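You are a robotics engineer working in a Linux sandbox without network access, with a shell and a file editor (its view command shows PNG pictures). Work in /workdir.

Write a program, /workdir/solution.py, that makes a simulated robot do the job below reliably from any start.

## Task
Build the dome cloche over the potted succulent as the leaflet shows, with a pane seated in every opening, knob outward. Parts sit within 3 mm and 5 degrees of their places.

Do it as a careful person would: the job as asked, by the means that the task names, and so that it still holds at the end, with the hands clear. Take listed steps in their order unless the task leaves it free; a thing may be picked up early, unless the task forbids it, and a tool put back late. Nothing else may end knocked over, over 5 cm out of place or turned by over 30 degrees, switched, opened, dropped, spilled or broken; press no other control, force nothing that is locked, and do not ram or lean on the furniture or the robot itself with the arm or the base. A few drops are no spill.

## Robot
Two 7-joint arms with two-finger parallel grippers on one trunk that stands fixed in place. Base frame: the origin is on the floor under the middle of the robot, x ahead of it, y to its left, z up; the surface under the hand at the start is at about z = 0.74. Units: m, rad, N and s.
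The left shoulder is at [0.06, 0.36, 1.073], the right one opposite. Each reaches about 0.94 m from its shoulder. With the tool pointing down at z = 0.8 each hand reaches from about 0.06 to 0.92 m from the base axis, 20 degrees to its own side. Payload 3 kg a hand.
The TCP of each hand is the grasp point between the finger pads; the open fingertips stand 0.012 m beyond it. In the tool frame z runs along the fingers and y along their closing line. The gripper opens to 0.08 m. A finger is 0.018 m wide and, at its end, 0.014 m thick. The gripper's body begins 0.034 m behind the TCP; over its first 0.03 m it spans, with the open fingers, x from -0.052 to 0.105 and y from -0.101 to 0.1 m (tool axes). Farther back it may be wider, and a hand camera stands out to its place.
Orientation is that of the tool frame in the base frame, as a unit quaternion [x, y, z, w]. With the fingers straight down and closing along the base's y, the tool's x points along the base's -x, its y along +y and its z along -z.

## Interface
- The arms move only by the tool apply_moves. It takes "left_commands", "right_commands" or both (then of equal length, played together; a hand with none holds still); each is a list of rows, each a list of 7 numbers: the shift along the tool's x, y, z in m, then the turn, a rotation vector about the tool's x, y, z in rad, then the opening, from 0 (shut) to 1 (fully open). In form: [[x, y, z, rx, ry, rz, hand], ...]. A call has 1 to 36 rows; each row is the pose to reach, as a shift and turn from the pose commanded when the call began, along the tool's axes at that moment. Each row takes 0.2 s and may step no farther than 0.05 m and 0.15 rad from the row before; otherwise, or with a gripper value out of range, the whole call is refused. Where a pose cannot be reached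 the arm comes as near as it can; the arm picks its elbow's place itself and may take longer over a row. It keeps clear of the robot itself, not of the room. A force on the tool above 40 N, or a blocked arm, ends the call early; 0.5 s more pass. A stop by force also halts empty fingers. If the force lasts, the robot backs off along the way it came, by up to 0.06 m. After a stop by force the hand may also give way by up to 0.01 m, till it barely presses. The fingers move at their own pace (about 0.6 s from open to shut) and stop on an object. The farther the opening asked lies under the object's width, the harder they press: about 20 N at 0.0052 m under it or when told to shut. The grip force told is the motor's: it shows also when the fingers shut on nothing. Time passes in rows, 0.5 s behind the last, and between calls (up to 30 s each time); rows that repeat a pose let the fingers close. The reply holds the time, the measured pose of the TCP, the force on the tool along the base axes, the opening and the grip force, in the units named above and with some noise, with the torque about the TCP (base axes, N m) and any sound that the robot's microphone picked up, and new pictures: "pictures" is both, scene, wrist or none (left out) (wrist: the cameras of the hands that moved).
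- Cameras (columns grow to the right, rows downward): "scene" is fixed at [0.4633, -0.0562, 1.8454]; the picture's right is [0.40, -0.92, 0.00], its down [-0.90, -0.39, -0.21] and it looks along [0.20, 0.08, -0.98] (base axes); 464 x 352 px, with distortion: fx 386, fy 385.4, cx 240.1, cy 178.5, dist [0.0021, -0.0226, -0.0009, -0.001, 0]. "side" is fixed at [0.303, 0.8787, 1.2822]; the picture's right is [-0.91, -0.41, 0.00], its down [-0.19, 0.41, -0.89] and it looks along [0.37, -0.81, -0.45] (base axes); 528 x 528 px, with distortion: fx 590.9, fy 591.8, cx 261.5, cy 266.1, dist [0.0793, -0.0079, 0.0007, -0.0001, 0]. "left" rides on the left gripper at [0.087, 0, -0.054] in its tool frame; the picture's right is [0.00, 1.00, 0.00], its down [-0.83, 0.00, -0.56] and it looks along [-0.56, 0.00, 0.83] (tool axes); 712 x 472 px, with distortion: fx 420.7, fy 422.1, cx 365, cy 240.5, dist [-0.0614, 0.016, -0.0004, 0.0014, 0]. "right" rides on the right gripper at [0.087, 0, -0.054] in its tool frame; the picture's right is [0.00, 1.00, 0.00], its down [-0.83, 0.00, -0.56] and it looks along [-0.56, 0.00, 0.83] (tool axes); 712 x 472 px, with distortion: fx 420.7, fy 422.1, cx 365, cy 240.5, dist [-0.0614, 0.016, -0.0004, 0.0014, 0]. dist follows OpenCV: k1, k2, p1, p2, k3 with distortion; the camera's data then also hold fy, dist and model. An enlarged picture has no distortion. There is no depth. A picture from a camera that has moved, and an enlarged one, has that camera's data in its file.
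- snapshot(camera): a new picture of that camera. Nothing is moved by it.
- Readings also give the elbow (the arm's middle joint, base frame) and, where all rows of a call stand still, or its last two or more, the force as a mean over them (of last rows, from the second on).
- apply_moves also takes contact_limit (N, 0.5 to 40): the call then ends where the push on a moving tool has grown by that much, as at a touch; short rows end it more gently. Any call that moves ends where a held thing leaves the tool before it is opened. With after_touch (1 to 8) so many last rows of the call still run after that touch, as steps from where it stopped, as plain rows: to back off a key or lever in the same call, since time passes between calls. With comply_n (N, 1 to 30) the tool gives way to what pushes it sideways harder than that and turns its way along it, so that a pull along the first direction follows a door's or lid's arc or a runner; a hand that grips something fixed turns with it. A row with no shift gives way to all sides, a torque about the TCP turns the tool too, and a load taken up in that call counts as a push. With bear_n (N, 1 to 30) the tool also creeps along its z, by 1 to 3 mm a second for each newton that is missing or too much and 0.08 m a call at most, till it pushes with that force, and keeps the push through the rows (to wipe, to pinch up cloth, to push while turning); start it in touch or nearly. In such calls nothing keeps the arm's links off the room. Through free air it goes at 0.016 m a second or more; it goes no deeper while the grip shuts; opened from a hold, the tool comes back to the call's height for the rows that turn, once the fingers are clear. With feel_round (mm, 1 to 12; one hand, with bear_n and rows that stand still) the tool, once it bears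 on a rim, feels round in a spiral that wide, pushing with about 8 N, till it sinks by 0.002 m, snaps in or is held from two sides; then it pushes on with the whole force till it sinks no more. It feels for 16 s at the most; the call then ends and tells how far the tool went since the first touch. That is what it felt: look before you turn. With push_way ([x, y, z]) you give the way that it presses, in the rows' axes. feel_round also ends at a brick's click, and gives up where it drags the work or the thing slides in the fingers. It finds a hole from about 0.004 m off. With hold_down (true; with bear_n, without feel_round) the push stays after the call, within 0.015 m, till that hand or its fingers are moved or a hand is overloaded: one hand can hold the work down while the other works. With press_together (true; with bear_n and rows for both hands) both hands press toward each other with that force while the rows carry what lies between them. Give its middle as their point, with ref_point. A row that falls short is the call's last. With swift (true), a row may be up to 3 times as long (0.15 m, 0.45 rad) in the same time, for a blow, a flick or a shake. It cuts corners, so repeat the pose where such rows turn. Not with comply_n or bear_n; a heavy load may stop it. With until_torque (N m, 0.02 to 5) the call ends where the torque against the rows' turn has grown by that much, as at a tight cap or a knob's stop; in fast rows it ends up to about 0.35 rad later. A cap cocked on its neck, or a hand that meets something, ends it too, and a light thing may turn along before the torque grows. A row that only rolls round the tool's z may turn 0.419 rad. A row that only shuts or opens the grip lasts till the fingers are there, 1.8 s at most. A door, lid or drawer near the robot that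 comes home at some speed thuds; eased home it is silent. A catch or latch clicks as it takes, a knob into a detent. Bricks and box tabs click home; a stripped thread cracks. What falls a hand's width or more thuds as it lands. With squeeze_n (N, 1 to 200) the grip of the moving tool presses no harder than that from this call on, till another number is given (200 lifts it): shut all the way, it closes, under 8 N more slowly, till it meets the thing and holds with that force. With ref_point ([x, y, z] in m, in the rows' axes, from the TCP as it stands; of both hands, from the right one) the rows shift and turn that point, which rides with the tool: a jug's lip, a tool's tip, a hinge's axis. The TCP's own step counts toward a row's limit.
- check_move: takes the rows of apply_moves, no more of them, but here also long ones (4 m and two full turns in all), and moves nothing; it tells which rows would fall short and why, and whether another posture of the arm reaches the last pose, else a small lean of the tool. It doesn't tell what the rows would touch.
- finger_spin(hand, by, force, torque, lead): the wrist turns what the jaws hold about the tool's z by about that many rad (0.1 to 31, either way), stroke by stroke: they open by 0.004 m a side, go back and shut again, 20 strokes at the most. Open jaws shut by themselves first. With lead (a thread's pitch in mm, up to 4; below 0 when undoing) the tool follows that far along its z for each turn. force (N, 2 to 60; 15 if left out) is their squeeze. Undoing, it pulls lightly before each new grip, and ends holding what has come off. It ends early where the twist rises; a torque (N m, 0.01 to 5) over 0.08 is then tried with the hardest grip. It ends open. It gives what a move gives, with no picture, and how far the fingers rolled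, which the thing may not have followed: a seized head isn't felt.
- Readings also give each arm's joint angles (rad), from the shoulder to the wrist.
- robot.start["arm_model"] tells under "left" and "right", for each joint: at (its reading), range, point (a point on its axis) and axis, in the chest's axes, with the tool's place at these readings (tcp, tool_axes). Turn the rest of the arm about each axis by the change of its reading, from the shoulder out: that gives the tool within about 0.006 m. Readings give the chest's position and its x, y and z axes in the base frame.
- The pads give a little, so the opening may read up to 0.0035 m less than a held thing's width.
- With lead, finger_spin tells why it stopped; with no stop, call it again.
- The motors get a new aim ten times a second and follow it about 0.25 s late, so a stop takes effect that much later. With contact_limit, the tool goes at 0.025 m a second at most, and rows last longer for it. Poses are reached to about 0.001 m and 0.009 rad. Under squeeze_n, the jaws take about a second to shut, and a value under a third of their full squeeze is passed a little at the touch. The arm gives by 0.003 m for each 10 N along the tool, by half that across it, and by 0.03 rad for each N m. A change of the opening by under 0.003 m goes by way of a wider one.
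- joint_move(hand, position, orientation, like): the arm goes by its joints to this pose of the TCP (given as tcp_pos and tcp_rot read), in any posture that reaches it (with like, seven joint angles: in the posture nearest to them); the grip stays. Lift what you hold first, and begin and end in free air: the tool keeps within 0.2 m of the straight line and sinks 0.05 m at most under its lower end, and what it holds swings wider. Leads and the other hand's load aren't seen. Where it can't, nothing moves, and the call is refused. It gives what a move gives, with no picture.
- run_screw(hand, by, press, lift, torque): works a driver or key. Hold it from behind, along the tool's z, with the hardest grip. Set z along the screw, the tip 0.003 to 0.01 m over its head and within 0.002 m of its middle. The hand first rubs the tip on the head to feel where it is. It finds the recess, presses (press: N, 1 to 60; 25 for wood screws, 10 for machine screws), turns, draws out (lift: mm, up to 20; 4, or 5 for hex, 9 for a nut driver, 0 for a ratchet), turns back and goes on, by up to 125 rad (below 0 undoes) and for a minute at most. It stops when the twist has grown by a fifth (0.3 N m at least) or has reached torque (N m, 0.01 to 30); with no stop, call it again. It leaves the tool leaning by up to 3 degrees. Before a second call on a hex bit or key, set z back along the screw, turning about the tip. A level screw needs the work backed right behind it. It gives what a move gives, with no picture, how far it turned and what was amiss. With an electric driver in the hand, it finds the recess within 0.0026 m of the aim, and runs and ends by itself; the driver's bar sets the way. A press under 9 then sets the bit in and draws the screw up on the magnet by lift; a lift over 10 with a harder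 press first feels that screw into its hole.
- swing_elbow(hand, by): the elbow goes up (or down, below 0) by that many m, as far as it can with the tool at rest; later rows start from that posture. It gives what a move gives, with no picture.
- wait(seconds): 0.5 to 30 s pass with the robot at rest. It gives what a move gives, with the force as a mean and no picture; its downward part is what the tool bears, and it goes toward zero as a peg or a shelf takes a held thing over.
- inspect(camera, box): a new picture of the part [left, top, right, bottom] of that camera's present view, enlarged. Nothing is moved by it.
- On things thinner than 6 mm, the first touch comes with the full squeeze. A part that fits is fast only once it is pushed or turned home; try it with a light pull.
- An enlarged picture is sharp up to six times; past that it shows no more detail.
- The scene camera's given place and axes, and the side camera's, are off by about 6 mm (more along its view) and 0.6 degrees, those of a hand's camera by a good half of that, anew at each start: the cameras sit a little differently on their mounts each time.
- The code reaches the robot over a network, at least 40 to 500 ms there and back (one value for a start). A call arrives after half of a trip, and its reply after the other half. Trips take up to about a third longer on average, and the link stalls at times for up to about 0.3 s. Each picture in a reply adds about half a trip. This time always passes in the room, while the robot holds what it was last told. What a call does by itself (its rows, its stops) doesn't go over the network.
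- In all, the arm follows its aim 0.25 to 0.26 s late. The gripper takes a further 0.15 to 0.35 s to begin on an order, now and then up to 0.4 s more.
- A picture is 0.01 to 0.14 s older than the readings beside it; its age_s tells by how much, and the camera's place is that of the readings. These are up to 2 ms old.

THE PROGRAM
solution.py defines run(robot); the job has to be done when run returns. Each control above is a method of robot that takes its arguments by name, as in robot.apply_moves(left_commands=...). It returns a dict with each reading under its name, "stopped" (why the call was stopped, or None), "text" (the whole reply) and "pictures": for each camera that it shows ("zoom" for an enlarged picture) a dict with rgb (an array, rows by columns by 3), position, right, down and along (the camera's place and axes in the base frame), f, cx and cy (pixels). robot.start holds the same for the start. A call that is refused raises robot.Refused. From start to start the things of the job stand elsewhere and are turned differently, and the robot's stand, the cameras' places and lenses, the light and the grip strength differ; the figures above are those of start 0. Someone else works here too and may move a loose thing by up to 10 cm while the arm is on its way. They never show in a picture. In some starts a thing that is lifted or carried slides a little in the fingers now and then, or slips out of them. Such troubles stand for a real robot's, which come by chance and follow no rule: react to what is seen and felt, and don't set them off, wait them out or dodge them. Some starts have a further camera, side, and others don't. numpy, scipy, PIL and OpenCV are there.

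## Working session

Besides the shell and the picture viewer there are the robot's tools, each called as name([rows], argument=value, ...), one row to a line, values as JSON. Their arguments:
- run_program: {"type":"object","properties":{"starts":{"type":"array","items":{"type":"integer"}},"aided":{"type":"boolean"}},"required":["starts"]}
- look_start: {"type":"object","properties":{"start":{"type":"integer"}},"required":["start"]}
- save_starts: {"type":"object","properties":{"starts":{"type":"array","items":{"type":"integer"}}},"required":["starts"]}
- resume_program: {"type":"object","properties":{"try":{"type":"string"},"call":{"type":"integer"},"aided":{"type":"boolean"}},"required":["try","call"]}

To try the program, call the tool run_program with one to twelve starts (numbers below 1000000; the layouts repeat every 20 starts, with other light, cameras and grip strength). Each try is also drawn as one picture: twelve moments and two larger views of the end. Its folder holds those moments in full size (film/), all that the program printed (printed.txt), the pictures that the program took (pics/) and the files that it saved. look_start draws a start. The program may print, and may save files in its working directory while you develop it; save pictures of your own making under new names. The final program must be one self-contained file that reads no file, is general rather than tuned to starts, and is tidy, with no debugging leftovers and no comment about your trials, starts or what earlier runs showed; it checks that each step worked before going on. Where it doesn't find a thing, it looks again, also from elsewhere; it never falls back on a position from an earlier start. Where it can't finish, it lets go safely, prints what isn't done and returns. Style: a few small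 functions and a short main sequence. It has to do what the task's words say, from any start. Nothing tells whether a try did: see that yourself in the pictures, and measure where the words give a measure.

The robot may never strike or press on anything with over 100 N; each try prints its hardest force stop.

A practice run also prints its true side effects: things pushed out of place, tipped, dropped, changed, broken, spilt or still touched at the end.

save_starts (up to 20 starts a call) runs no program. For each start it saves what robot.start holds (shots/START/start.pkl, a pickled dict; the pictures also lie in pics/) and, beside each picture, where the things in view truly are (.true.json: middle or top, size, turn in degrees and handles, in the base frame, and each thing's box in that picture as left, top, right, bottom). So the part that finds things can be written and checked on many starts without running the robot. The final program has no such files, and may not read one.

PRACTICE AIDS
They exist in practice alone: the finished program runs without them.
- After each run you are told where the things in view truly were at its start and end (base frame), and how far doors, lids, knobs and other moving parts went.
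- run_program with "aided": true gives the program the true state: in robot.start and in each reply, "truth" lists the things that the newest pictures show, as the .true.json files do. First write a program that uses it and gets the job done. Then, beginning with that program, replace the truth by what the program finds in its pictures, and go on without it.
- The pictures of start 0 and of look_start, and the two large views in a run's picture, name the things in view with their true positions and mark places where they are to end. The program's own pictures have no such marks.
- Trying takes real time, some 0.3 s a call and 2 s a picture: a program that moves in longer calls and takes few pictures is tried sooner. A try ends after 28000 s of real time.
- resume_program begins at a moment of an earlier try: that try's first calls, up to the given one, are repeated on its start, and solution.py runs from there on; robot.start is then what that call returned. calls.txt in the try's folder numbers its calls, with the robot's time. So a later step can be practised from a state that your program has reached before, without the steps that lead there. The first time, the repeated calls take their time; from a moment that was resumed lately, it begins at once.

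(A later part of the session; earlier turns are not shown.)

```bash
cd /workdir && cat p4_job.py
```

```text
# ---------------------------------------------------------------- the job

STATION = np.array([0.765, 0.125])       # where both arms work best on the deck
SERVE = 176 * DEG                        # the way an opening should face for the right hand
PARKED = {"left": tool(-45 * DEG, 0, (0.62, 0.42, 0.95)), "right": tool(150 * DEG, 0, (0.62, -0.24, 0.95))}
OUTLOOKS = {"left": [(0.75, 0.25, 0), (0.75, 0.42, -60), (0.75, 0.08, -90), (0.66, 0.25, -160)],
            "right": [(0.74, -0.18, 175), (0.7, 0.02, 150), (0.75, -0.33, 120), (0.64, 0.06, 190)]}


class Job:
    """What is known of the parts, and the steps of the leaflet."""

    def __init__(self, robot):
        self.robot, self.left, self.right = robot, Hand(robot, "left"), Hand(robot, "right")
        self.deck = self.frame = self.station = self.stand = self.spare = self.home = None
        self.glazed, self.troubled, self.twist = [], False, 15 * DEG

    # ------------------------------------------------------------ looking

    def dome(self):
        return self.frame.pose if self.frame and self.frame is not self.left.load else None

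    def look(self, hand, point, yaw, tilt, away):
        goal = hand.outlook(np.array(point), yaw * DEG, tilt * DEG, away, self.dome())
        return hand.travel(goal, self.dome(), look=True)

    def outlooks(self, hand):
        """Views over the table from one place after another; for the right hand, the built dome is masked out."""
        built = [self.frame.outline()] if hand is self.right and self.home is not None else []
        for x, y, yaw in OUTLOOKS[hand.name]:
            yield self.look(hand, (x, y, TABLE_Z), yaw, 25, 0.42).behind(*built)

    def park(self, hand):
        if distance(hand.pose, PARKED[hand.name]) > 10 * MM:
            hand.travel(PARKED[hand.name], self.dome())

    def find(self, hand, shape, z):
        """The things of that shape that stand on about the level z."""
        for view in self.outlooks(hand):
            found = standing(view, shape, z)
            if found:
                return found
        raise Trouble(f"no {shape.name} is to be seen")

    def gather(self, shape, count):
        """Look for so many loose things of that shape; those that don't plainly lie flat are made out from close by."""
        hand, things, height = self.right, [], TABLE_Z + (43 if shape is POT else 20) * MM

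        def unknown(view):
            return view.behind(*(thing.outline() for thing in things + [self.frame] if thing))

        for view in self.outlooks(hand):
            things += standing(unknown(view), shape, TABLE_Z + BOARD) if shape is not POT else []
            for _, points in itertools.islice(patches(unknown(view), shape.colour, height), 3):
                point = np.array([points.mean().real, points.mean().imag, height])
                reach = np.linalg.norm((point - hand.shoulder)[:2])
                if len(things) < count and point[0] > 0.55 and reach < 0.93:
                    angles = (190, 25), (190, 60) if reach > 0.75 else (120, 10)
                    views = [unknown(self.look(hand, point, yaw, tilt, 0.2)) for yaw, tilt in angles]
                    things += filter(None, [make_out(views, shape, point)])
            if len(things) >= count:
                break
        if not things:
            raise Trouble(f"no {shape.name} is to be seen within reach")
        return things

    def find_deck(self):
        deck = self.find(self.left, DECK, TABLE_Z)[0]
        deck.pose = level(deck.pose, TABLE_Z)
        if not locate(self.look(self.left, deck.pose[:3, 3], -40, 15, 0.25), deck):
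            raise Trouble("the deck is not where it was")
        self.deck = deck
        self.park(self.left)

    def find_fallen(self):
        """Find the frame about where it was last held, though it may lie partly on the deck."""
        frame, last = self.frame, self.frame.pose
        places = [resting(pose(shift) @ last, self.deck.pose) for shift in box(range(-45, 46, 18), range(-45, 46, 18), [0])]
        for yaw in (-40, -130):
            view = self.look(self.left, (*last[:2, 3], TABLE_Z + 0.05), yaw, 25, 0.32)
            frame.pose = resting(last, self.deck.pose)
            if locate(view, frame, ROUGH, range(-16, 17, 8), 0.25, places) and locate(view, frame, LOOSE, least=0.45):
                return
        frame.pose = self.find(self.left, FRAME, TABLE_Z)[0].pose

    def find_dome(self):
        """Find the deck with the frame on it anew: where it last was, or else wherever it seems to be."""
        frame, last = self.frame, self.frame.pose
        seen = (thing.pose for view in self.outlooks(self.left) for thing in spot(view, FRAME, TABLE_Z + RIM) + spot(view, DECK, TABLE_Z))
        for place in itertools.chain([last], seen):
            view = self.look(self.left, (*place[:2, 3], TABLE_Z + 0.11), -40, 25, 0.17)
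            frame.pose = yawed(yaw_of(last), (*place[:2, 3], TABLE_Z + RIM))
            if locate(view, frame, LYING, range(-30, 31, 6)):
                return self.park(self.left)
            frame.pose = last
        raise Trouble("the frame is not to be seen on the deck")

    def calibrate(self, hand, shape, z):
        """Fit the camera's place on its mount to the things of that shape, as seen from four sides."""
        things = self.find(hand, shape, z)
        for thing in things:
            thing.pose = level(thing.pose, z)
        middle = np.mean([thing.pose[:3, 3] for thing in things], 0) + [0, 0, 0.02]
        views = [self.look(hand, middle, yaw * hand.side, tilt, away)
                 for yaw, tilt, away in ((0, 10, 0.35), (-60, 25, 0.2), (-120, 5, 0.3), (-175, 30, 0.18))]
        fit(views, things, LYING, (12, 8, 4, 2, 1.2, 0.8), calibrate=True)
        if np.median([thing.score for thing in things]) < 0.8:
            raise Trouble(f"the views of the {shape.name} do not agree")
        hand.mount = between(views[0].given, views[0].pose)
        return things

    # ------------------------------------------------------------ handling

    def pick(self, hand, thing, hold, width, freedom):
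        """Look closely at the thing and grip it; hold is the tool's pose in the thing's axes."""
        opening = min(width + 18 * MM, WIDE)
        view = hand.travel(backed(thing.pose @ hold, 0.075), self.dome(), opening=opening, look=True)
        if not locate(view, thing, freedom):
            raise Trouble(f"the {thing.shape.name} is not where it was")
        z = LEVELS[np.abs(LEVELS - thing.pose[2, 3]).argmin()]
        if tilt_of(thing.pose) < 4 * DEG and abs(thing.pose[2, 3] - z) < 3 * MM:
            thing.pose = level(thing.pose, z)
            fit([view], [thing], LYING, (1.5, 1, 0.8))
        hand.move(backed(thing.pose @ hold, 0.025), step=25 * MM)
        hand.press(thing.pose @ hold, 8, 5 * MM)
        if hand.reply["stopped"] and distance(hand.pose, thing.pose @ hold) > 5 * MM:
            raise Trouble(f"the fingers met something on the way to the {thing.shape.name}")
        hand.grip(thing, width)

    def set_right(self, thing, spare):
        """Carry a thing that lies askew or far off to the spare place, and turn it as far upright as
        the hand can; it tips the rest of the way. It is held by its collar, its knob or else its edges."""
        hand, shape, options = self.right, thing.shape, []
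        if shape is POT:
            height, width, spins, leans = COLLAR, POT_WIDTH, range(0, 360, 15), range(-130, 131, 10)
        elif tilt_of(thing.pose) < 90 * DEG:
            height, width, spins, leans = 18.5 * MM, KNOB_WIDTH, range(0, 360, 15), range(-15, 36, 5)
        else:
            height, width, leans = 1.5 * MM, PANE_WIDTH[shape.sides], range(-180, 180, 10)
            spins = range(90, 450, 60 if shape.sides == 6 else 36)
        tips = box((-9, 9), (-1, 1), (12,)) * [1, min(width + 18 * MM, WIDE) / 2 / MM + 14, 1]
        for spin, lean, twist in itertools.product(spins, leans, (0, -15, 15, -30, 30) if shape is POT else (0,)):
            hold, reached = tool(spin * DEG, lean * DEG, (0, 0, height)), np.clip(lean, -15, 60)
            start = thing.pose @ hold
            start[:3, :3] = yawed(twist * DEG)[:3, :3] @ start[:3, :3]
            slack = min(hand.slack(start), hand.slack(backed(start, 0.075))) if start[2, 2] < -0.5 else 0
            if slack > 0 and clearance(apply(start, BODY), self.dome()) > 0:
                room = apply(start, tips)[:, 2].min() - thing.outline()[:, 2].min()
                cost = abs(lean - reached) + abs(reached) / 3 + abs(twist) / 2 - 2000 * (min(room, 0.012) + min(slack, 0.01))
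                options += [(cost, len(options), start, hold, reached)] if room > 2 * MM else []
        if not options:
            raise Trouble(f"the {shape.name} lies out of reach")
        _, _, start, hold, reached = min(options)
        self.pick(hand, thing, between(thing.pose, start), width, NEARLY)
        thing.pivot = hold
        place = tool(180 * DEG, reached * DEG, spare) @ np.linalg.inv(hold)
        hand.origin = raised(spare[2] - apply(place, shape.corners)[:, 2].min()) @ place
        hand.put_down(hand.origin, self.dome())

    def measure(self, hand, view, base, place):
        """Find the load in the fingers and the base in the view; give the load's goal."""
        load = hand.load
        if not locate(view, load, SLID if load.shape is POT else HELD):
            raise Trouble(f"the {load.shape.name} is not seen in the fingers")
        load.pivot = between(load.pose, hand.pose)
        if load is self.frame:
            there = any(distance(pot.pose, base.pose @ place) < 10 * MM for pot in spot_pot(view, TABLE_Z + RIM))
        else:
            there = locate(view.behind(load.outline()), base, NEARLY)
        if not there:
            raise Trouble(f"the {base.shape.name} is not where it was")
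        return nearest_turn(base.pose @ place, load.shape.sides, load.pose)

    def insert(self, hand, base, place, hover, free, tolerance):
        """Ease the load into its place, a pose in the base's axes, from the height free above it."""
        goal = nearest_turn(base.pose @ place, hand.load.shape.sides, hand.load.pose)
        for _ in range(3):
            view = hand.move(hand.holding(goal @ hover), step=20 * MM, look=True)
            goal = self.measure(hand, view, base, place)
            hand.move(hand.holding(goal @ raised(free)), step=20 * MM)
            hand.press(hand.holding(goal @ raised(-1.5 * MM)), pictures="wrist")
            for first in (True, False):
                if hand.load.shape is not POT:
                    goal = self.measure(hand, hand.view(hand.reply), base, place)
                error = between(goal, hand.load.pose)
                if error[2, 3] < tolerance and tilt_of(error) < 3 * DEG:
                    return goal
                if not first or error[2, 3] > tolerance + 3.5 * MM:
                    break
                hand.bear(-goal[:3, 2])
            hand.move(hand.holding(goal @ raised(free)), step=5 * MM)
        raise Trouble(f"the {hand.load.shape.name} does not go in")

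    def draw_deck(self):
        """Draw the empty deck to its station, with the shut fingers in its hole."""
        hand, deck = self.left, self.deck
        holds = [tool(-20 * DEG, lean * DEG, (0, 0, RIM + 12 * MM)) for lean in (0, -8, -16)]
        hold = next((hold for hold in holds if hand.slack(pose(deck.pose[:3, 3]) @ hold) > 0), holds[-1])
        above = backed(pose(deck.pose[:3, 3]) @ hold, 0.075)
        if not locate(hand.travel(above, None, opening=0, look=True), deck):
            raise Trouble("the deck is not where it was")
        inside, way = pose(deck.pose[:3, 3]) @ hold, np.r_[self.station - deck.pose[:2, 3], 0]
        hand.move(raised(18 * MM) @ inside, step=20 * MM)
        hand.press(raised(-3 * MM) @ inside)
        if hand.pose[2, 3] > inside[2, 3] + 5 * MM:
            raise Trouble("the fingers missed the deck's hole")
        inside = raised(0.5 * MM) @ hand.pose
        hand.move(pose(way + 9 * MM * unit(way)) @ inside, pose(way) @ inside, step=6 * MM)
        hand.move(pose(way) @ raised(0.075) @ inside)
        self.find_deck()

    def strut_hold(self, goal, twist=0.0):
        """How to pinch a strut of the top opening so that the left hand can take the frame to the goal."""
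        hand, options = self.left, []
        for k, half in itertools.product(range(5), (-1, 1)):
            hold = FACES[TOP][1] @ yawed(k * FIFTH) @ tool(half * 90 * DEG, 0, (29.5 * MM, 0, -8 * MM))
            start, end = self.frame.pose @ hold, goal @ hold @ yawed(-twist)
            (first, strain), (last, more) = hand.wrist_yaw(start), hand.wrist_yaw(end)
            slack = min(hand.slack(start), hand.slack(end), hand.slack(backed(start, 0.075)))
            if 5 + k not in self.glazed and slack > 0 and abs(last - first) < np.pi:
                options.append((max(strain, more) - 20 * min(slack, 0.05), len(options), hold))
        if not options:
            raise Trouble("no strut of the frame is within reach")
        return min(options)[2]

    def turn_deck(self, yaw):
        """Turn the deck by a strut and ease it toward its station; a plain pull would tip the frame off.
        The strut twists in the fingers and parts them, and the hand turns that much farther."""
        hand, frame = self.left, self.frame
        for _ in range(4):
            turn = wrap(yaw - yaw_of(frame.pose))
            if abs(turn) < 7 * DEG:
                return self.park(hand)
            frame.pose = level(frame.pose, TABLE_Z + RIM)
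            hold = self.strut_hold(frame.pose @ yawed(turn), np.sign(turn) * 32 * DEG)
            self.pick(hand, frame, hold, STRUT_WIDTH, LYING)
            way = np.r_[self.station - frame.pose[:2, 3], 0]
            way *= min(1, 9 * MM * abs(turn) / np.linalg.norm(way))
            arc = [pose(share * way) @ frame.pose @ yawed(share * turn)
                   for share in np.linspace(0, 1, int(abs(turn) / 0.08) + 4)]
            hold, twist = frame.pivot, min(self.twist, abs(turn))
            hand.unload()
            for part in [arc[:len(arc) // 2], arc[len(arc) // 2:]] + 4 * [arc[-1:]]:
                hand.move(*[T @ hold @ yawed(-np.sign(turn) * twist) for T in part])
                frame.pose, self.twist = part[-1], np.clip((hand.opening - hand.pinch) / (18 * MM), 0, 35 * DEG)
                if frame.pose is arc[-1] and self.twist < twist + 3 * DEG:
                    break
                twist = self.twist
            if not locate(hand.release(), frame, LYING, range(-18, 19, 6)):
                raise Trouble("the frame is not where it was turned to")
        raise Trouble("the deck does not turn as it should")

    def choose_pane(self, index, panes):
        """One of the panes, turned to suit; the hold on its knob; and its seat, turned to suit. None if none will do."""
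        hand, sides, options = self.right, FACES[index][0], []
        period = 2 * np.pi / sides
        for twist, lean, m in itertools.product((0, -12, 12, -24, 24), (0, 8, 15, 22), range(5 if index == TOP else 1)):
            hold = tool(twist * DEG, lean * DEG, (0, 0, (17 + 0.06 * lean) * MM))
            end = self.frame.pose @ seat(index) @ yawed(m * period) @ hold
            for pane, k in itertools.product(panes, range(sides)):
                start = pane.pose @ yawed(k * period) @ hold
                slack = min(hand.slack(start), hand.slack(end), hand.slack(raised(0.04) @ end))
                gap = min(clearance(apply(start, BODY), None), clearance(apply(end, BODY), None)) if slack > 0 else 0
                if gap > 4 * MM and clearance(apply(start, BODY), self.dome()) > 4 * MM:
                    swing = abs(hand.wrist_yaw(start)[0] - hand.wrist_yaw(end)[0])
                    cost = lean + abs(twist) / 2 + 8 * swing + 30 * start[0, 3] - 600 * (min(slack, 0.02) + min(gap, 0.02))
                    cost -= 100 * (distance(start, pose(self.spare)) < 0.06)
                    options.append((cost, len(options), pane, k * period, hold, m * period))
        if options:
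            _, _, pane, turn, hold, spin = min(options)
            pane.pose = pane.pose @ yawed(turn)
            return pane, hold, seat(index) @ yawed(spin)

    def supply(self, index):
        """Choose a loose pane for the opening. One that lies askew or far off is first laid on the spare place."""
        shape = PANE[FACES[index][0]]
        due = sum(sides == shape.sides for k, (sides, _) in enumerate(FACES) if k not in self.glazed)
        for count in (due if self.troubled else 1, 1, 1, 1):
            panes = self.gather(shape, count)
            askew = [pane for pane in panes if tilt_of(pane.pose) > 6 * DEG]
            choice = not askew and self.choose_pane(index, panes)
            if choice:
                return choice
            self.set_right(min(askew or panes, key=lambda pane: distance(pane.pose, pose(self.spare))), self.spare)
        raise Trouble(f"no {shape.name} can be taken to its opening")

    def pane_in(self, index):
        """Look into the opening: the pane that lies in it, as a list of one or none."""
        hand, place = self.right, self.frame.pose @ seat(index)
        stands = [backed(place @ yawed(m * FIFTH) @ tool(0, 15 * DEG), 0.09) for m in range(5 if index == TOP else 1)]
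        view = hand.travel(max(stands, key=hand.slack), self.dome(), opening=WIDE / 2, look=True)
        if not locate(view, self.frame, LYING):
            raise Trouble("the frame is not where it was")
        pane = Thing(PANE[FACES[index][0]], self.frame.pose @ seat(index))
        return [pane] if locate(view, pane, LOOSE, (0, -15, 15, 30), 0.6) else []

    def seated(self, pane, index):
        goal = nearest_turn(self.frame.pose @ seat(index), pane.shape.sides, pane.pose)
        return distance(pane.pose, goal) < 2.2 * MM and np.linalg.norm(turn_of(between(goal, pane.pose))) < 4 * DEG

    # ------------------------------------------------------------ the steps

    def survey(self):
        self.deck = self.calibrate(self.left, DECK, TABLE_Z)[0]
        self.park(self.left)
        way = STATION - self.deck.pose[:2, 3]
        self.station = STATION - way * np.clip(1 - 0.036 / np.linalg.norm(way), 0, 0.3)
        panes = self.calibrate(self.right, PANE[5], TABLE_Z + BOARD)
        self.spare = (0.76, min(pane.pose[1, 3] for pane in panes) - 0.135, TABLE_Z)

    def upright_pot(self):
        """The pot, set on its foot on the gravel if it had fallen."""
        for _ in range(4):
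            pot = self.gather(POT, 1)[0]
            upright = pose(apply(pot.pose, np.array([0, 0, COLLAR]))) @ raised(-COLLAR)
            if tilt_of(pot.pose) < 10 * DEG or distance(upright, self.deck.pose @ raised(RIM)) < 3 * MM:
                return Thing(POT, upright)
            self.set_right(pot, self.deck.pose[:3, 3] + (-0.035, -0.05, GRAVEL))
        raise Trouble("the pot does not stand up")

    def place_pot(self):
        hand, place = self.right, raised(RIM)
        if self.troubled:
            self.find_deck()
        pot = self.upright_pot() if self.troubled else self.find(hand, POT, TABLE_Z + BOARD)[0]
        if distance(pot.pose, self.deck.pose @ place) < 4 * MM:
            return self.park(hand)
        holds = [tool(yaw * DEG, lean * DEG, (0, 0, 31 * MM)) for lean in range(30, 51, 5) for yaw in (195, 180)]
        if hand.slack(pose((self.deck.pose @ place)[:3, 3]) @ holds[4]) < 5 * MM:
            self.park(hand)
            self.draw_deck()
        ends = [pose(pot.pose[:3, 3]), pose((self.deck.pose @ place)[:3, 3])]
        holds = [hold for hold in holds if min(hand.slack(end @ hold) for end in ends) > 3 * MM]
        if not holds:
            raise Trouble("the pot or the deck is out of reach")
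        pot.pose = ends[0]
        self.pick(hand, pot, holds[0], POT_WIDTH, ROUGH)
        way = (ends[1] - ends[0])[:3, 3] * [1, 1, 0]
        low = raised(max(TABLE_Z + BOARD - pot.pose[2, 3], 0) + 6 * MM) @ hand.pose
        beside = pose(max(np.linalg.norm(way) - 0.15, 0) * unit(way)) @ low
        hand.move(low, beside, step=10 * MM)
        hand.move(raised(TABLE_Z + 0.034 - pot.pose[2, 3]) @ hand.pose, step=10 * MM)
        goal = self.insert(hand, self.deck, place, pose((0, -0.055, 0.022)), 15 * MM, 4 * MM)
        hand.unload()
        pot.pose = goal
        if not locate(hand.release(), pot) or distance(pot.pose, goal) > 3 * MM:
            raise Trouble("the pot does not stand in the hole")
        self.park(hand)

    def start_over(self):
        """Take the frame back to its stand if it lies on the deck, and see that the pot is still in."""
        hand, frame = self.left, self.frame
        self.find_fallen()
        if distance(frame.pose, self.deck.pose) < 0.24:
            stand = nearest_turn(level(self.stand, TABLE_Z), 5, frame.pose)
            self.pick(hand, frame, self.strut_hold(stand), STRUT_WIDTH, LOOSE)
            hand.origin = stand
            hand.put_down(stand, None)
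        self.place_pot()

    def place_frame(self):
        hand, place = self.left, raised(RIM)
        if self.frame:
            self.start_over()
        frame = self.frame = self.find(hand, FRAME, TABLE_Z)[0]
        self.stand = frame.pose
        goal = nearest_turn(self.deck.pose @ place, 5, frame.pose)
        self.pick(hand, frame, self.strut_hold(goal), STRUT_WIDTH, ROUGH)
        over = hand.holding(raised(0.07) @ goal)
        hand.move(raised(over[2, 3] - hand.pose[2, 3]) @ hand.pose, over, step=20 * MM)
        goal = self.insert(hand, self.deck, place, raised(0.035), 14 * MM, 2.5 * MM)
        if not locate(hand.release(), frame, LOOSE) or distance(frame.pose, goal) > 3 * MM or tilt_of(frame.pose) > DEG:
            raise Trouble("the frame does not sit on the deck")
        frame.pose = level(frame.pose, TABLE_Z + RIM)
        self.home = yaw_of(frame.pose)

    def glaze(self, index, yaw):
        hand, frame = self.right, self.frame
        if self.troubled:
            self.find_dome()
        if index != TOP:
            self.turn_deck(yaw)
        lodged = self.pane_in(index) if self.troubled else []
        if not (lodged and self.seated(lodged[0], index)):
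            pane, hold, place = self.choose_pane(index, lodged) or self.supply(index)
            self.pick(hand, pane, hold, KNOB_WIDTH, LOOSE)
            lift = max(TABLE_Z + BOARD - pane.pose[2, 3], 0) + 0.029
            hand.move(hand.holding(pane.pose @ raised(lift)), step=15 * MM)
            if pane in lodged:
                hand.origin = level(pose(self.spare) @ yawed(yaw_of(pane.pose)), TABLE_Z)
            else:
                beside = level(frame.pose @ place, pane.pose[2, 3])
                beside[:2, 3] = frame.pose[:2, 3] + (-0.13, -0.2)
                hand.travel(hand.holding(beside), self.dome(), step=30 * MM)
                hand.travel(hand.holding(frame.pose @ place @ raised(0.04)), self.dome(), step=30 * MM)
            self.insert(hand, frame, place, raised(0.025), 10 * MM, 1.2 * MM)
            if not locate(hand.release(), pane, LOOSE) or not self.seated(pane, index):
                raise Trouble(f"the {pane.shape.name} is not seated")
        self.glazed.append(index)
        frame.shape = frame_shape(self.glazed)
        self.park(hand)

    def openings(self):
        """The openings in the leaflet's order, each with the frame's yaw that serves it to the right hand.
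        The deck goes round for the lower ring and back for the upper, to end about as it was found."""
        first = int(np.round((SERVE - self.home) / FIFTH))
        last = int(np.round((SERVE - self.home) / FIFTH - 0.5))
        lower = [(k % 5, SERVE - k * FIFTH) for k in range(first, first - 5, -1)]
        upper = [(5 + k % 5, SERVE - (k + 0.5) * FIFTH) for k in range(last - 4, last + 1)]
        upper[-1] = upper[-1][0], upper[-1][1] + np.clip(wrap(self.home - upper[-1][1]), -22 * DEG, 22 * DEG)
        return lower + upper + [(TOP, upper[-1][1])]

    # ------------------------------------------------------------ trouble

    def clear_hands(self):
        """Put back whatever is held, and park both hands."""
        for hand in (self.right, self.left):
            if hand.load:
                hand.put_down(hand.origin, self.dome())
            if hand.pose[2, 3] < 0.92:
                hand.release()
            self.park(hand)

    def attempt(self, step, *arguments):
        """Do a step. After trouble, clear the hands and repeat the step, which then looks anew at its parts."""
        for _ in range(8):
            try:
                if self.troubled:
                    self.clear_hands()
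                step(*arguments)
                self.troubled = False
                return
            except (Trouble, self.robot.Refused) as trouble:
                self.troubled = True
                print(f"Trouble: {trouble}")
        raise Trouble(step.__name__.replace("_", " "))


def run(robot):
    job = Job(robot)
    try:
        job.attempt(job.survey)
        job.attempt(job.place_pot)
        job.attempt(job.place_frame)
        for index, yaw in job.openings():
            job.attempt(job.glaze, index, yaw)
        print("The cloche is built.")
    except Trouble as step:
        print(f"Not done: {step}; {len(FACES) - len(job.glazed)} openings have no pane.")
        job.clear_hands()
```

```bash
cd /workdir && cat dev_tail.py t_panedrop.py t_potdrop.py runstat.py; ls runs
```

```text
# ======== development logging
import pickle, time, sys, traceback, builtins
_log = [None]
def print(*a):
    if _log[0] is None: _log[0] = open('log.txt', 'w')
    builtins.print(*a, file=_log[0], flush=True)
    if str(a[0]).startswith(('Trouble', 'Not done', 'The cloche', 'Traceback', 'NOTE')): builtins.print(*a)
np.set_printoptions(precision=1, suppress=True, linewidth=200)
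_fit, _locate, _play, _run, _n, _read = fit, locate, Hand.play, run, [0], Hand.read
_truth = [None]
def _p(T): return "%s y%.1f t%.1f" % (T[:3, 3] / MM, yaw_of(T) / DEG, tilt_of(T) / DEG)
def _who(k=2, n=3):
    f, names = sys._getframe(k), []
    while f and len(names) < n:
        if not f.f_code.co_name.startswith(('<', '_')): names.append(f.f_code.co_name)
        f = f.f_back
    return '<'.join(names)
def _rec(views, things, **kw):
    return dict(views=[dict(v.__dict__, image=cv2.imencode('.jpg', np.uint8(np.clip(v.image, 0, 255)), [1, 97])[1], hidden=cv2.imencode('.png', v.hidden)[1]) for v in views],
                things=[(t.shape.name, t.pose, t.pivot, list(_job[0].glazed) if _job else []) for t in things], truth=_truth[0], **kw)
def _save(rec, things):
    _n[0] += 1; rec['after'] = [t.pose for t in things]; rec['score'] = [t.score for t in things]; pickle.dump(rec, open('fit%03d.pkl' % _n[0], 'wb'))
def fit(views, things, freedom, spans, calibrate=False):
    if not calibrate: return _fit(views, things, freedom, spans)
    rec = _rec(views, things); out = _fit(views, things, freedom, spans, True); _save(rec, things)
    m = between(views[0].given, views[0].pose); print("  MOUNT", _n[0], m[:3, 3] / MM, turn_of(m) * 1000, _p(things[0].pose), [round(float(t.score), 2) for t in things])
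    return out
def locate(view, thing, freedom=LYING, turns=(0,), least=0.5, places=()):
    b = thing.pose; rec = _rec([view], [thing], freedom=freedom, turns=list(turns), places=list(places), who=_who()); ok = _locate(view, thing, freedom, turns, least, places); _save(rec, [thing])
    d = between(b @ thing.pivot, thing.pose @ thing.pivot)
    if not (ok and 'standing' in _who(2, 1) and thing.shape in PANE.values() and thing.score > .9): print("  LOC %d %s %s s%.2f %s moved %s %s (%s)" % (_n[0], thing.shape.name[:4], 'ok' if ok else 'NO', thing.score, _p(thing.pose), d[:3, 3] / MM, turn_of(d) / DEG, _who(2, 2)))
    return ok
_make_out = make_out
def make_out(views, shape, point):
    rec = _rec(views, [Thing(shape, pose(point))], who='make_out', point=point); t = _make_out(views, shape, point); _save(rec, [t or Thing(shape, pose(point))])
    near = min((u for u in _truth[0] or [] if u['name'][:3] == shape.name[:3]), key=lambda u: np.linalg.norm(u['centre'] - point), default=None)
    print('  MADE', _n[0], shape.name[:4], t and 's%.2f %s' % (t.score, _p(t.pose)), 'truth', near and (near['centre'], near['tilt'])); return t
DROPS, _left, _rng, _grip = {}, [None], np.random.default_rng(), Hand.grip
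def _dropping_grip(self, thing, width):
    _grip(self, thing, width); _left[0] = None; plan = DROPS.get(thing.shape.name[:3])
    if plan and _who(2, 2).split('<')[1] in ('place_pot', 'place_frame', 'glaze') and plan[0] > 0 and _rng.random() < plan[1]: plan[0] -= 1; _left[0] = _rng.integers(*plan[2])
Hand.grip = _dropping_grip
def _dropping(self, poses, **options):
    if self.load and _left[0] is not None and not options.get('contact_limit'):
        k = _left[0]; _left[0] -= len(poses)
        if k < len(poses):
            _left[0] = None; rel = [between(self.pose, T) for T in (poses + poses[-1:] * 2)[:k + 2]]; wide = min(1., (self.opening + .03) / WIDE)
            self.read(self.robot.apply_moves(**{self.name + '_commands': [[*map(float, T[:3, 3]), *map(float, turn_of(T)), wide * (i >= k)] for i, T in enumerate(rel)]}))
            print('  DROPPED', self.load.shape.name, _p(self.load.pose)); name = self.load.shape.name; self.unload(); self.asked = wide * WIDE; raise Trouble(f'(simulated) the {name} slipped out')
    return _play(self, poses, **options)
def _logged_read(self, reply):
    _truth[0] = reply.get('truth') or _truth[0]
    _read(self, reply)
Hand.read = _logged_read
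def _logged(self, poses, **options):
    try:
        return _dropping(self, poses, **options)
    finally:
        r, n = self.reply, self.name; d = between(poses[-1], self.pose)
        extra = [l for l in r['text'].split('\n') if l and not l.startswith(('left_', 'right_', 't:', 'chest', 'left joints', 'right joints'))]
        print("t%.0f %s %s n%d %s e%s op%.1f/%.0f F%s M%.2f q%s %s" % (r['t'], n[0], _who(), len(poses), _p(self.pose @ DOWN), d[:3, 3] / MM, self.opening / MM, r[n + '_gripper_force'],
              np.array(r[n + '_force']), np.linalg.norm(r[n + '_moment']), np.array(r[n + '_joint angles']), ' | '.join(extra).replace('the force on the tool changed by as much as was asked', 'TOUCH').split('; the commanded')[0][:300]))
Hand.play = _logged
_job, _init, _measure = [], Job.__init__, Job.measure
def _logged_init(self, robot): _job[:] = [self]; _init(self, robot)
Job.__init__ = _logged_init
def _logged_measure(self, hand, *a, **k):
    goal = _measure(self, hand, *a, **k); e = between(goal, hand.load.pose); print("  ERR", e[:3, 3] / MM, turn_of(e) / DEG); return goal
Job.measure = _logged_measure
def run(robot):
    try: _run(robot)
    except Exception: print(traceback.format_exc())

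DROPS.update(fiv=[1, .3, (1, 26)], six=[1, .4, (1, 26)])

DROPS.update(pot=[1, 1, (6, 21)])
def run(robot):
    job = Job(robot)
    try:
        job.attempt(job.survey); job.attempt(job.place_pot); print('NOTE pot in')
        DROPS.update(pot=[0, 1, (6, 21)], fra=[1, 1, (6, 20)]); job.attempt(job.place_frame); print('NOTE frame on')
    except Trouble as t: print('Not done', t)
    except Exception: print(traceback.format_exc())
"""stat.py run[.start] ...: troubles, slides, low scores"""
import sys,glob,re,numpy as np,collections
for a in sys.argv[1:]:
  for d in sorted(glob.glob('runs/%03d_start%s'%(int(a.split('.')[0]),(a.split('.')+['*'])[1])),key=lambda d:int(d.split('start')[1])):
    L=open((glob.glob(d+'/log.txt')+[d+'/printed.txt'])[0]).read().split('\n'); t='0'; out=[]; sc=collections.defaultdict(list); presses=0; errs=[]
    for i,l in enumerate(L):
        m=re.match(r't(\d+) ',l)
        if m:
            t=m[1]; presses+=' press<insert' in l
            if 'left the tool' in l or 'out of reach' in l or ('stopped' in l and 'TOUCH' not in l): out.append('  '+l[:60]+' ... '+l.split('] ')[-1][:150])
        if l.startswith(('Trouble','Not done','Traceback')) or 'Error' in l: out.append('  t%s %s'%(t,l))
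        m=re.match(r'  LOC (\d+) (\S+) +(ok|NO) s(\S+) .* moved \[(.*?)\] \[(.*?)\] \((.*)\)',l)
        if m:
            mv,ro=(np.array(m[k].split(),float) for k in (5,6))
            if m[3]=='ok': sc[m[2]+':'+m[7].split('<')[0]].append(float(m[4]))
            elif not m[7].startswith('find<'): out.append('  t%s NO %s %s s%s %s'%(t,m[1],m[2],m[4],m[7]))
            if m[7].startswith('measure') and (np.linalg.norm(mv)>2.5 or np.linalg.norm(ro)>3): out.append('  t%s slid? %s %s %s %s'%(t,m[1],m[2],mv,ro))
    print(d[5:],'t',t,'BUILT' if 'The cloche is built.' in L else 'FAILED','presses',presses,'| min:',' '.join('%s %.2f'%(k,min(v)) for k,v in sc.items() if min(v)<.68)); print('\n'.join(out[:int(__import__('os').environ.get('N',14))]))
002_start0
003_start0
004_start0
005_start0
006_start0
007_start0
007_start1
008_start0
008_start1
009_start0
009_start1
009_start2
009_start3
010_start1
010_start10
010_start11
010_start12
010_start2
010_start3
010_start4
010_start5
010_start6
010_start7
010_start8
010_start9
011_start9
012_start9
013_start13
013_start14
013_start15
013_start16
013_start5
013_start7
014_start10
014_start11
014_start6
014_start7
014_start8
014_start9
015_start0
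015_start1
015_start10
015_start11
015_start3
015_start4
015_start8
015_start9
016_start12
016_start13
016_start14
016_start15
016_start2
016_start5
016_start7
016_start9
017_start12
017_start13
017_start15
017_start16
017_start17
017_start18
017_start19
017_start5
017_start7
017_start9
```

```bash
cd /workdir && python3 runstat.py 17
```

```text
017_start5 t 827 BUILT presses 13 | min: pot:standing 0.44 fram:standing 0.65 fram:measure 0.62
  t278 Trouble: (simulated) the five-sided pane slipped out
  t296 NO 59 five s0.00 pane_in<glaze
  t300 NO 64 five s0.26 standing<gather
  t316 slid? 66 five [-0.3 -0.9  2.9] [-0.1 -0.2 -0.1]
  t354 NO 76 five s0.33 standing<gather
  t411 NO 89 five s0.15 standing<gather
  t421 Trouble: the fingers missed the five-sided pane
  t439 NO 93 five s0.00 pane_in<glaze
  t511 Trouble: (simulated) the six-sided pane slipped out
  t530 NO 112 six- s0.00 pane_in<glaze
017_start7 t 749 BUILT presses 13 | min: pot:standing 0.53 fram:standing 0.63 fram:measure 0.63
  t151 Trouble: (simulated) the five-sided pane slipped out
  t167 NO 32 five s0.00 pane_in<glaze
  t170 NO 36 five s0.57 standing<gather
  t170 NO 38 five s0.27 standing<gather
  t212 NO 43 five s0.24 standing<gather
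  t409 NO 91 five s0.27 standing<gather
  t523 Trouble: (simulated) the six-sided pane slipped out
  t539 NO 124 six- s0.00 pane_in<glaze
017_start9 t 732 BUILT presses 13 | min: fram:standing 0.63 fram:pick 0.64 fram:measure 0.67
  t26 NO 9 five s0.11 standing<find
  t228 Trouble: (simulated) the five-sided pane slipped out
  t244 NO 57 five s0.00 pane_in<glaze
  t271 slid? 63 five [-0.4 -0.6  1. ] [ 0.2 -0.2 -6.6]
  t420 Trouble: (simulated) the six-sided pane slipped out
  t436 NO 99 six- s0.00 pane_in<glaze
  t689 slid? 156 six- [-0.7  0.   2.6] [-0.4 -0.5 -1.7]
017_start12 t 729 BUILT presses 14 | min: fram:standing 0.55 fram:measure 0.56 fram:turn_deck 0.62
  t117 NO 28 five s0.20 standing<gather
  t176 Trouble: (simulated) the five-sided pane slipped out
  t192 NO 45 five s0.00 pane_in<glaze
  t451 Trouble: (simulated) the six-sided pane slipped out
  t467 NO 112 six- s0.00 pane_in<glaze
  t470 NO 116 six- s0.50 standing<gather
  t470 NO 117 six- s0.19 standing<gather
017_start13 t 711 BUILT presses 13 | min: fram:standing 0.66
  t26 NO 8 five s0.23 standing<find
  t124 NO 29 five s0.23 standing<gather
  t178 NO 45 five s0.35 standing<gather
  t228 NO 58 five s0.32 standing<gather
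  t278 NO 70 five s0.27 standing<gather
  t331 NO 81 five s0.33 standing<gather
  t340 Trouble: (simulated) the five-sided pane slipped out
  t357 NO 85 five s0.00 pane_in<glaze
  t361 NO 88 five s0.28 standing<gather
  t425 Trouble: (simulated) the six-sided pane slipped out
  t440 NO 107 six- s0.00 pane_in<glaze
  t564 slid? 139 six- [-0.2 -3.8  0.5] [-0.1 -0.5  0.1]
017_start15 t 746 BUILT presses 13 | min: fram:standing 0.55 fram:measure 0.65
  t26 NO 9 five s0.00 standing<find
  t26 NO 10 five s0.11 standing<find
  t232 Trouble: the fingers missed the five-sided pane
  t248 NO 56 five s0.00 pane_in<glaze
  t471 Trouble: (simulated) the six-sided pane slipped out
  t487 NO 110 six- s0.00 pane_in<glaze
  t491 NO 114 six- s0.74 standing<gather
017_start16 t 692 BUILT presses 13 | min: pot:standing 0.61 fram:measure 0.66
  t26 NO 9 five s0.17 standing<find
  t106 NO 26 five s0.26 standing<gather
  t119 Trouble: (simulated) the five-sided pane slipped out
  t136 NO 31 five s0.00 pane_in<glaze
  t140 NO 37 five s0.26 standing<gather
  t191 NO 52 five s0.09 standing<gather
  t243 NO 64 five s0.20 standing<gather
  t296 NO 77 five s0.23 standing<gather
  t348 NO 88 five s0.24 standing<gather
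  t412 Trouble: (simulated) the six-sided pane slipped out
  t427 NO 105 six- s0.00 pane_in<glaze
  t446 slid? 112 six- [-0.6 -0.1  5.1] [-0.3 -0.3  1.9]
  t665 NO 162 five s0.11 standing<gather
  t665 NO 163 five s0.00 standing<gather
017_start17 t 881 BUILT presses 13 | min: fram:standing 0.64 fram:measure 0.66
  t27 NO 9 five s0.26 standing<find
  t131 NO 28 five s0.26 standing<gather
  t188 NO 43 five s0.08 standing<gather
  t188 NO 44 five s0.30 standing<gather
  t188 NO 45 five s0.24 standing<gather
  t244 NO 58 five s0.29 standing<gather
  t259 Trouble: (simulated) the five-sided pane slipped out
  t278 NO 62 five s0.00 pane_in<glaze
  t282 NO 67 five s0.28 standing<gather
  t341 NO 79 five s0.09 standing<gather
  t341 NO 80 five s0.32 standing<gather
  t398 NO 91 five s0.27 standing<gather
  t398 NO 92 five s0.29 standing<gather
  t398 NO 93 five s0.00 standing<gather
017_start18 t 706 FAILED presses 7 | min: pot:standing 0.63
  t133 Trouble: (simulated) the five-sided pane slipped out
  t151 NO 31 five s0.00 pane_in<glaze
  t221 NO 53 five s0.35 standing<gather
  t276 NO 68 five s0.28 standing<gather
  t347 NO 79 five s0.29 standing<gather
  t403 NO 95 five s0.33 standing<gather
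  t428 NO 97 five s0.32 standing<gather
  t445 slid? 101 five [ 0.7 -3.6  0.3] [ 0.2 -0.1  0.2]
  t494 Trouble: (simulated) the six-sided pane slipped out
  t510 NO 118 six- s0.00 pane_in<glaze
  t520 Trouble: the six-sided pane lies out of reach
  t539 NO 127 six- s0.00 pane_in<glaze
  t550 Trouble: the six-sided pane lies out of reach
  t568 NO 136 six- s0.00 pane_in<glaze
017_start19 t 1010 FAILED presses 10 | min: fram:standing 0.63
  t28 NO 9 five s0.00 standing<find
  t187 NO 42 five s0.23 standing<gather
  t187 NO 43 five s0.41 standing<gather
  t241 NO 56 five s0.41 standing<gather
  t257 Trouble: (simulated) the five-sided pane slipped out
  t276 NO 60 five s0.00 pane_in<glaze
  t280 NO 61 five s0.38 standing<gather
  t280 NO 65 five s0.33 standing<gather
  t327 NO 73 five s0.50 standing<gather
  t386 NO 85 five s0.41 standing<gather
  t443 NO 96 five s0.41 standing<gather
  t686 Trouble: (simulated) the six-sided pane slipped out
  t703 NO 146 six- s0.00 pane_in<glaze
  t707 NO 147 six- s0.16 standing<gather
```

```bash
cd /workdir && grep -n -B12 -A6 "fingers missed" runs/017_start15/log.txt | cut -c1-260; echo; grep -n -B12 -A6 "fingers missed" runs/017_start5/log.txt | cut -c1-260; echo;  grep -n -B10 -A8 "Trouble: the six-sided pane slipped" runs/017_start17/log.txt | cut -c1-260
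```

```text
127-t212 l move<turn_deck<glaze n11 [732.8 130.2 849.8] y-81.7 t0.5 e[ 1.1 -1.   0.4] op19.0/26 F[-1.2  1.8  1.1] M0.63 q[ 0.2  0.8  0.1  1.5 -0.1  0.9 -1. ] 
128-t215 l move<turn_deck<glaze n12 [740.5 108.1 849.6] y-34.1 t0.3 e[-1.1 -0.6  0.6] op19.0/26 F[-2.4  0.5  1.3] M0.58 q[ 0.4  0.8 -0.   1.4  0.   0.9 -0.3] 
129-t216 l release<turn_deck<glaze n2 [740.7 108.7 849.9] y-33.0 t0.4 e[ 0.2  0.6 -0.3] op28.9/0 F[-0.5 -0.5 -0.1] M0.03 q[ 0.4  0.8 -0.   1.4  0.   0.9 -0.2] 
130-t218 l move<release<turn_deck n6 [741.4 108.6 924.8] y-33.0 t0.4 e[-1.   0.7  0.1] op28.9/0 F[ 0.3 -0.5  1. ] M0.03 q[ 0.4  0.7 -0.   1.4  0.   1.  -0.2] 
131-  LOC 48 fram ok s0.81 [763.  126.6 754. ] y179.3 t0.0 moved [ 2.1 -1.5  0. ] [0. 0. 3.] (turn_deck<glaze)
132-t222 l move<travel<park n10 [619.6 419.4 950.4] y-45.0 t0.3 e[-0.1 -0.7 -0.4] op28.9/0 F[0.  1.2 0.5] M0.03 q[ 0.   0.2 -0.2  2.1  0.   0.8 -0.9] 
133-t224 r move<travel<look n9 [ 751.4 -181.5 1070. ] y175.1 t25.0 e[ 0.8  0.5 -0.9] op23.1/0 F[ 0.9  0.5 -0.5] M0.07 q[ 0.8  0.4 -0.5  1.8  0.   0.6 -2.8] 
134-t227 r move<travel<pick n9 [724.5 -99.5 837.8] y160.8 t0.2 e[1.5 0.  0.8] op31.0/0 F[-0.4 -0.5  0.3] M0.01 q[ 0.6  0.8 -0.3  1.5  0.3  0.9 -2.6] 
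135-  LOC 53 five ok s1.00 [722.6 -98.4 748.3] y161.2 t0.1 moved [ 0.6 -0.4  1.7] [0.  0.1 0.1] (pick<glaze)
136-t228 r move<pick<glaze n3 [722.2 -97.4 790. ] y161.4 t0.4 e[-0.6 -0.8  0. ] op31.0/0 F[1.1 0.5 0.6] M0.03 q[ 0.6  0.9 -0.3  1.5  0.3  0.8 -2.6] 
137-t231 r press<pick<glaze n7 [722.1 -98.5 765.4] y161.4 t0.2 e[-0.3  0.3 -0.4] op31.0/0 F[ 0.6 -0.3  0.1] M0.03 q[ 0.6  1.  -0.3  1.5  0.3  0.8 -2.6] 
138-t232 r grip<pick<glaze n2 [722.  -98.5 765.2] y161.4 t0.2 e[-0.1  0.   0.2] op0.0/20 F[ 0.4 -0.4  0.4] M0.02 q[ 0.6  1.  -0.3  1.5  0.3  0.8 -2.6] 
139:Trouble: the fingers missed the five-sided pane
140-t234 r release<clear_hands<attempt n2 [722.  -98.5 765.2] y161.4 t0.2 e[ 0. -0.  0.] op10.0/0 F[0.3 0.1 0. ] M0.04 q[ 0.6  1.  -0.3  1.5  0.3  0.8 -2.6] 
141-t236 r move<release<clear_hands n7 [722.5 -98.3 840.4] y161.4 t0.2 e[ 0.5 -0.1 -0.2] op10.0/0 F[-0.3  0.1  0.3] M0.03 q[ 0.6  0.8 -0.3  1.5  0.3  0.9 -2.6] 
142-t238 r move<travel<park n7 [ 618.9 -238.9  949. ] y150.1 t0.3 e[-1.5 -0.4  1. ] op10.0/0 F[ 0.5 -0.2 -0.1] M0.02 q[ 0.7  0.3 -0.5  2.1  0.2  0.8 -2.5] 
143-t241 l move<travel<look n11 [768.5 122.9 935.5] y-40.0 t10.2 e[-0.2  0.7  1.3] op28.9/0 F[-0.4 -0.4  1.1] M0.03 q[ 0.4  0.9 -0.1  0.9 -0.   1.4 -0.4] 
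144-  LOC 54 fram ok s0.73 [763.  126.5 754. ] y179.3 t0.0 moved [ 0.   0.1 -0. ] [ 0. -0.  0.] (find_dome<glaze)
145-t245 l move<travel<park n10 [619.2 420.5 950.2] y-44.7 t0.1 e[ 0.9 -0.2 -0.2] op28.9/0 F[ 0.6 -0.7  0.3] M0.04 q[ 0.   0.2 -0.2  2.1  0.   0.8 -0.9] 

231-t401 l move<turn_deck<glaze n11 [743.  111.2 851.3] y-55.5 t0.5 e[-0.4  0.4  0.4] op12.7/40 F[-2.6  0.1 -0.2] M0.59 q[ 0.4  0.8 -0.1  1.4  0.1  0.9 -0.7] 
232-t403 l release<turn_deck<glaze n2 [743.1 111.5 851.5] y-54.2 t0.4 e[ 0.2  0.3 -0.2] op22.9/0 F[-0.3  0.3  0.1] M0.04 q[ 0.4  0.8 -0.1  1.4  0.1  0.9 -0.6] 
233-t405 l move<release<turn_deck n6 [742.6 110.7 926.8] y-54.3 t0.4 e[-0.9 -0.9 -0.3] op22.9/0 F[-0.8  0.8  0. ] M0.06 q[ 0.4  0.7 -0.1  1.4  0.1  1.  -0.6] 
234-  LOC 86 fram ok s0.85 [767.5 125.7 754. ] y-42.3 t0.0 moved [-0.4 -0.7 -0. ] [ 0.   0.  -2.4] (turn_deck<glaze)
235-t409 l move<travel<park n10 [620.6 422.2 950.2] y-45.0 t0.3 e[ 1.1  2.  -0.2] op22.9/0 F[-0.1  1.3  1.1] M0.02 q[ 0.2  0.2 -0.3  2.1  0.1  0.8 -1. ] 
236-t411 r move<travel<look n9 [ 751.3 -180.3 1067.5] y174.8 t24.7 e[-0.4 -0.7  1.3] op22.8/0 F[-0.6 -0.8  1.7] M0.03 q[ 1.   0.5 -0.8  1.8  0.3  0.7 -3. ] 
237-  LOC 89 five NO s0.15 [ 622.9 -117.4  748. ] y-0.5 t0.0 moved [0. 0. 0.] [0. 0. 0.] (standing<gather)
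238-t416 r move<travel<pick n16 [773.9 -76.  840.4] y98.9 t0.4 e[ 0.5  1.  -1.3] op31.7/0 F[0.6 0.4 0.2] M0.02 q[ 0.8  1.1 -0.7  1.1  0.7  1.1 -1.6] 
239-  LOC 90 five ok s1.00 [774.4 -75.1 748. ] y98.6 t0.5 moved [0.3 0.3 0.9] [0.5 0.  0. ] (pick<glaze)
240-t418 r move<pick<glaze n4 [775.7 -74.9 789.5] y98.4 t0.2 e[ 0.  -1.3  0.5] op31.7/0 F[ 0.6  0.4 -1. ] M0.03 q[ 0.8  1.2 -0.7  1.   0.7  1.1 -1.6] 
241-t420 r press<pick<glaze n6 [774.  -74.8 764.4] y98.4 t0.3 e[-0.3  0.4  0.6] op31.7/0 F[ 0.3 -0.5  1.2] M0.01 q[ 0.8  1.3 -0.7  1.   0.7  1.1 -1.6] 
242-t421 r grip<pick<glaze n2 [773.9 -74.7 764.5] y97.9 t0.3 e[-0.1  0.1 -0.1] op0.0/31 F[ 1.2  0.2 -0.1] M0.02 q[ 0.8  1.3 -0.7  1.   0.7  1.1 -1.6] 
243:Trouble: the fingers missed the five-sided pane
244-t423 r release<clear_hands<attempt n2 [773.9 -74.7 764.6] y97.9 t0.3 e[-0.  -0.  -0.1] op9.9/0 F[-0.2  0.4 -0.9] M0.04 q[ 0.8  1.3 -0.7  1.   0.7  1.1 -1.6] 
245-t425 r move<release<clear_hands n7 [774.1 -75.2 840.1] y97.9 t0.3 e[ 0.2 -0.3 -0.5] op9.9/0 F[ 0.2 -0.9  0.1] M0.01 q[ 0.8  1.1 -0.7  1.1  0.7  1.1 -1.6] 
246-t428 r move<travel<park n8 [ 619.9 -241.7  948.6] y150.3 t0.3 e[0.8 1.5 1.4] op9.9/0 F[-0.1 -1.   0.4] M0.03 q[ 1.1  0.4 -0.9  2.1  0.4  0.8 -2.7] 
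247-t431 l move<travel<look n11 [771.4 119.4 935.4] y-40.1 t10.1 e[-0.7 -2.3  1.3] op22.9/0 F[-0.4  0.4 -0.2] M0.03 q[ 0.4  1.  -0.1  0.9  0.1  1.4 -0.4] 
248-  LOC 91 fram ok s0.81 [767.4 126.2 754. ] y-42.3 t0.0 moved [-0.4  0.3 -0. ] [-0.  0.  0.] (find_dome<glaze)
249-t435 l move<travel<park n10 [620.3 420.6 949.5] y-45.0 t0.4 e[0.2 0.6 0.5] op22.9/0 F[-0.4 -0.1 -0.1] M0.05 q[ 0.1  0.2 -0.2  2.1  0.1  0.8 -0.9] 

425-  LOC 160 fram ok s0.71 [764.8 121.7 754. ] y8.4 t0.0 moved [-0.9 -3.2 -0. ] [ 0.  -0.  -3.5] (turn_deck<glaze)
426-t746 l move<travel<park n10 [618.9 419.3 947.9] y-44.8 t0.3 e[ 0.3 -1.3  2.1] op31.0/0 F[-0.1  0.   0. ] M0.02 q[-0.4  0.2  0.3  2.1 -0.1  0.8 -0.8] 
427-t749 r move<travel<look n9 [ 753.2 -180.9 1068.7] y174.6 t25.0 e[ 1.8 -0.3  1.1] op23.3/0 F[-0.3  0.   0.5] M0.03 q[ 1.1  0.6 -1.   1.8  0.5  0.7 -3.1] 
428-t752 r move<travel<pick n9 [ 846.7 -285.2  835.8] y-179.6 t21.9 e[0.1 0.5 2.3] op31.2/0 F[-0.1  0.3  0.3] M0.02 q[ 0.6  1.  -0.6  1.4  0.8  0.5 -3.5] 
429-  LOC 162 six- ok s1.00 [ 873.4 -284.2  748.2] y179.9 t0.1 moved [ 0.4 -0.5 -1.8] [ 0.1 -0.1 -0.1] (pick<glaze)
430-t754 r move<pick<glaze n3 [ 863.9 -285.1  790.7] y179.8 t21.8 e[ 0.3  0.9 -1.2] op31.2/0 F[ 0.3 -0.1 -0.4] M0.05 q[ 0.5  1.2 -0.5  1.2  0.8  0.5 -3.4] 
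431-t756 r press<pick<glaze n7 [ 874.6 -283.   767. ] y179.9 t22.2 e[ 1.4 -1.2 -0.2] op31.2/0 F[-0.3  0.1 -0.9] M0.03 q[ 0.5  1.2 -0.5  1.1  0.8  0.5 -3.4] 
432-t758 r grip<pick<glaze n2 [ 874.6 -282.8  767.2] y180.0 t22.1 e[ 0.1 -0.2 -0.2] op12.9/21 F[-0.1 -0.4  0.5] M0.06 q[ 0.5  1.2 -0.5  1.1  0.8  0.5 -3.4] 
433-t759 r move<glaze<attempt n3 [ 873.1 -283.1  796.1] y179.9 t22.2 e[-1.4  0.3 -0.5] op12.9/21 F[ 0.2 -0.5 -0.7] M0.01 q[ 0.5  1.2 -0.6  1.2  0.8  0.6 -3.4] 
434-t762 r move<travel<glaze n12 [636.6 -76.4 796.5] y-171.2 t22.4 e[ 0.9 -0.3 -0.1] op0.0/16 F[-0.2  0.1  0.3] M0.04 q[ 0.9  0.7 -0.4  2.   0.7  0.1 -3.3] 
435:Trouble: the six-sided pane slipped out of the fingers
436-t764 r release<clear_hands<attempt n2 [636.9 -76.3 796.3] y-171.3 t22.3 e[ 0.2 -0.1  0.3] op10.2/0 F[ 0.3 -0.5 -0.2] M0.03 q[ 0.9  0.7 -0.4  2.   0.7  0.1 -3.3] 
437-t766 r move<release<clear_hands n7 [607.3 -81.9 865. ] y-171.3 t22.3 e[-1.8  1.2  0. ] op10.2/0 F[ 1.5 -0.7 -0.5] M0.03 q[ 1.1  0.5 -0.6  2.2  0.6  0.2 -3.2] 
438-t769 r move<travel<park n9 [ 620.6 -240.3  951. ] y150.0 t0.4 e[ 0.7 -0.  -1. ] op10.2/0 F[-0.4  1.3  0.2] M0.01 q[ 1.2  0.4 -1.   2.1  0.5  0.9 -2.7] 
439-t772 l move<travel<look n11 [768.6 118.7 937.1] y-40.0 t10.1 e[ 1.9  0.2 -0. ] op31.0/0 F[0.  0.  0.2] M0.05 q[ 0.2  1.   0.3  0.9 -0.3  1.5 -0.3] 
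440-  LOC 163 fram ok s0.69 [765.4 122.  754. ] y8.4 t0.0 moved [0.7 0.2 0. ] [ 0. -0. -0.] (find_dome<glaze)
441-t776 l move<travel<park n10 [623.2 417.9 950.9] y-45.1 t0.3 e[-3.7  0.8 -0.9] op31.0/0 F[ 1.2 -0.7 -0.2] M0.02 q[-0.4  0.2  0.3  2.1 -0.1  0.8 -0.8] 
442-t779 r move<travel<pane_in n14 [634.4 103.  882.7] y-171.6 t52.4 e[-1.8 -0.3  0.4] op40.1/0 F[0.7 0.5 0. ] M0.03 q[ 1.5  1.  -0.9  1.9  0.4 -0.1 -2.5] 
443-  LOC 164 fram ok s0.78 [765.5 122.7 754. ] y8.4 t0.0 moved [0.2 0.7 0. ] [-0. -0.  0.] (pane_in<glaze)
```

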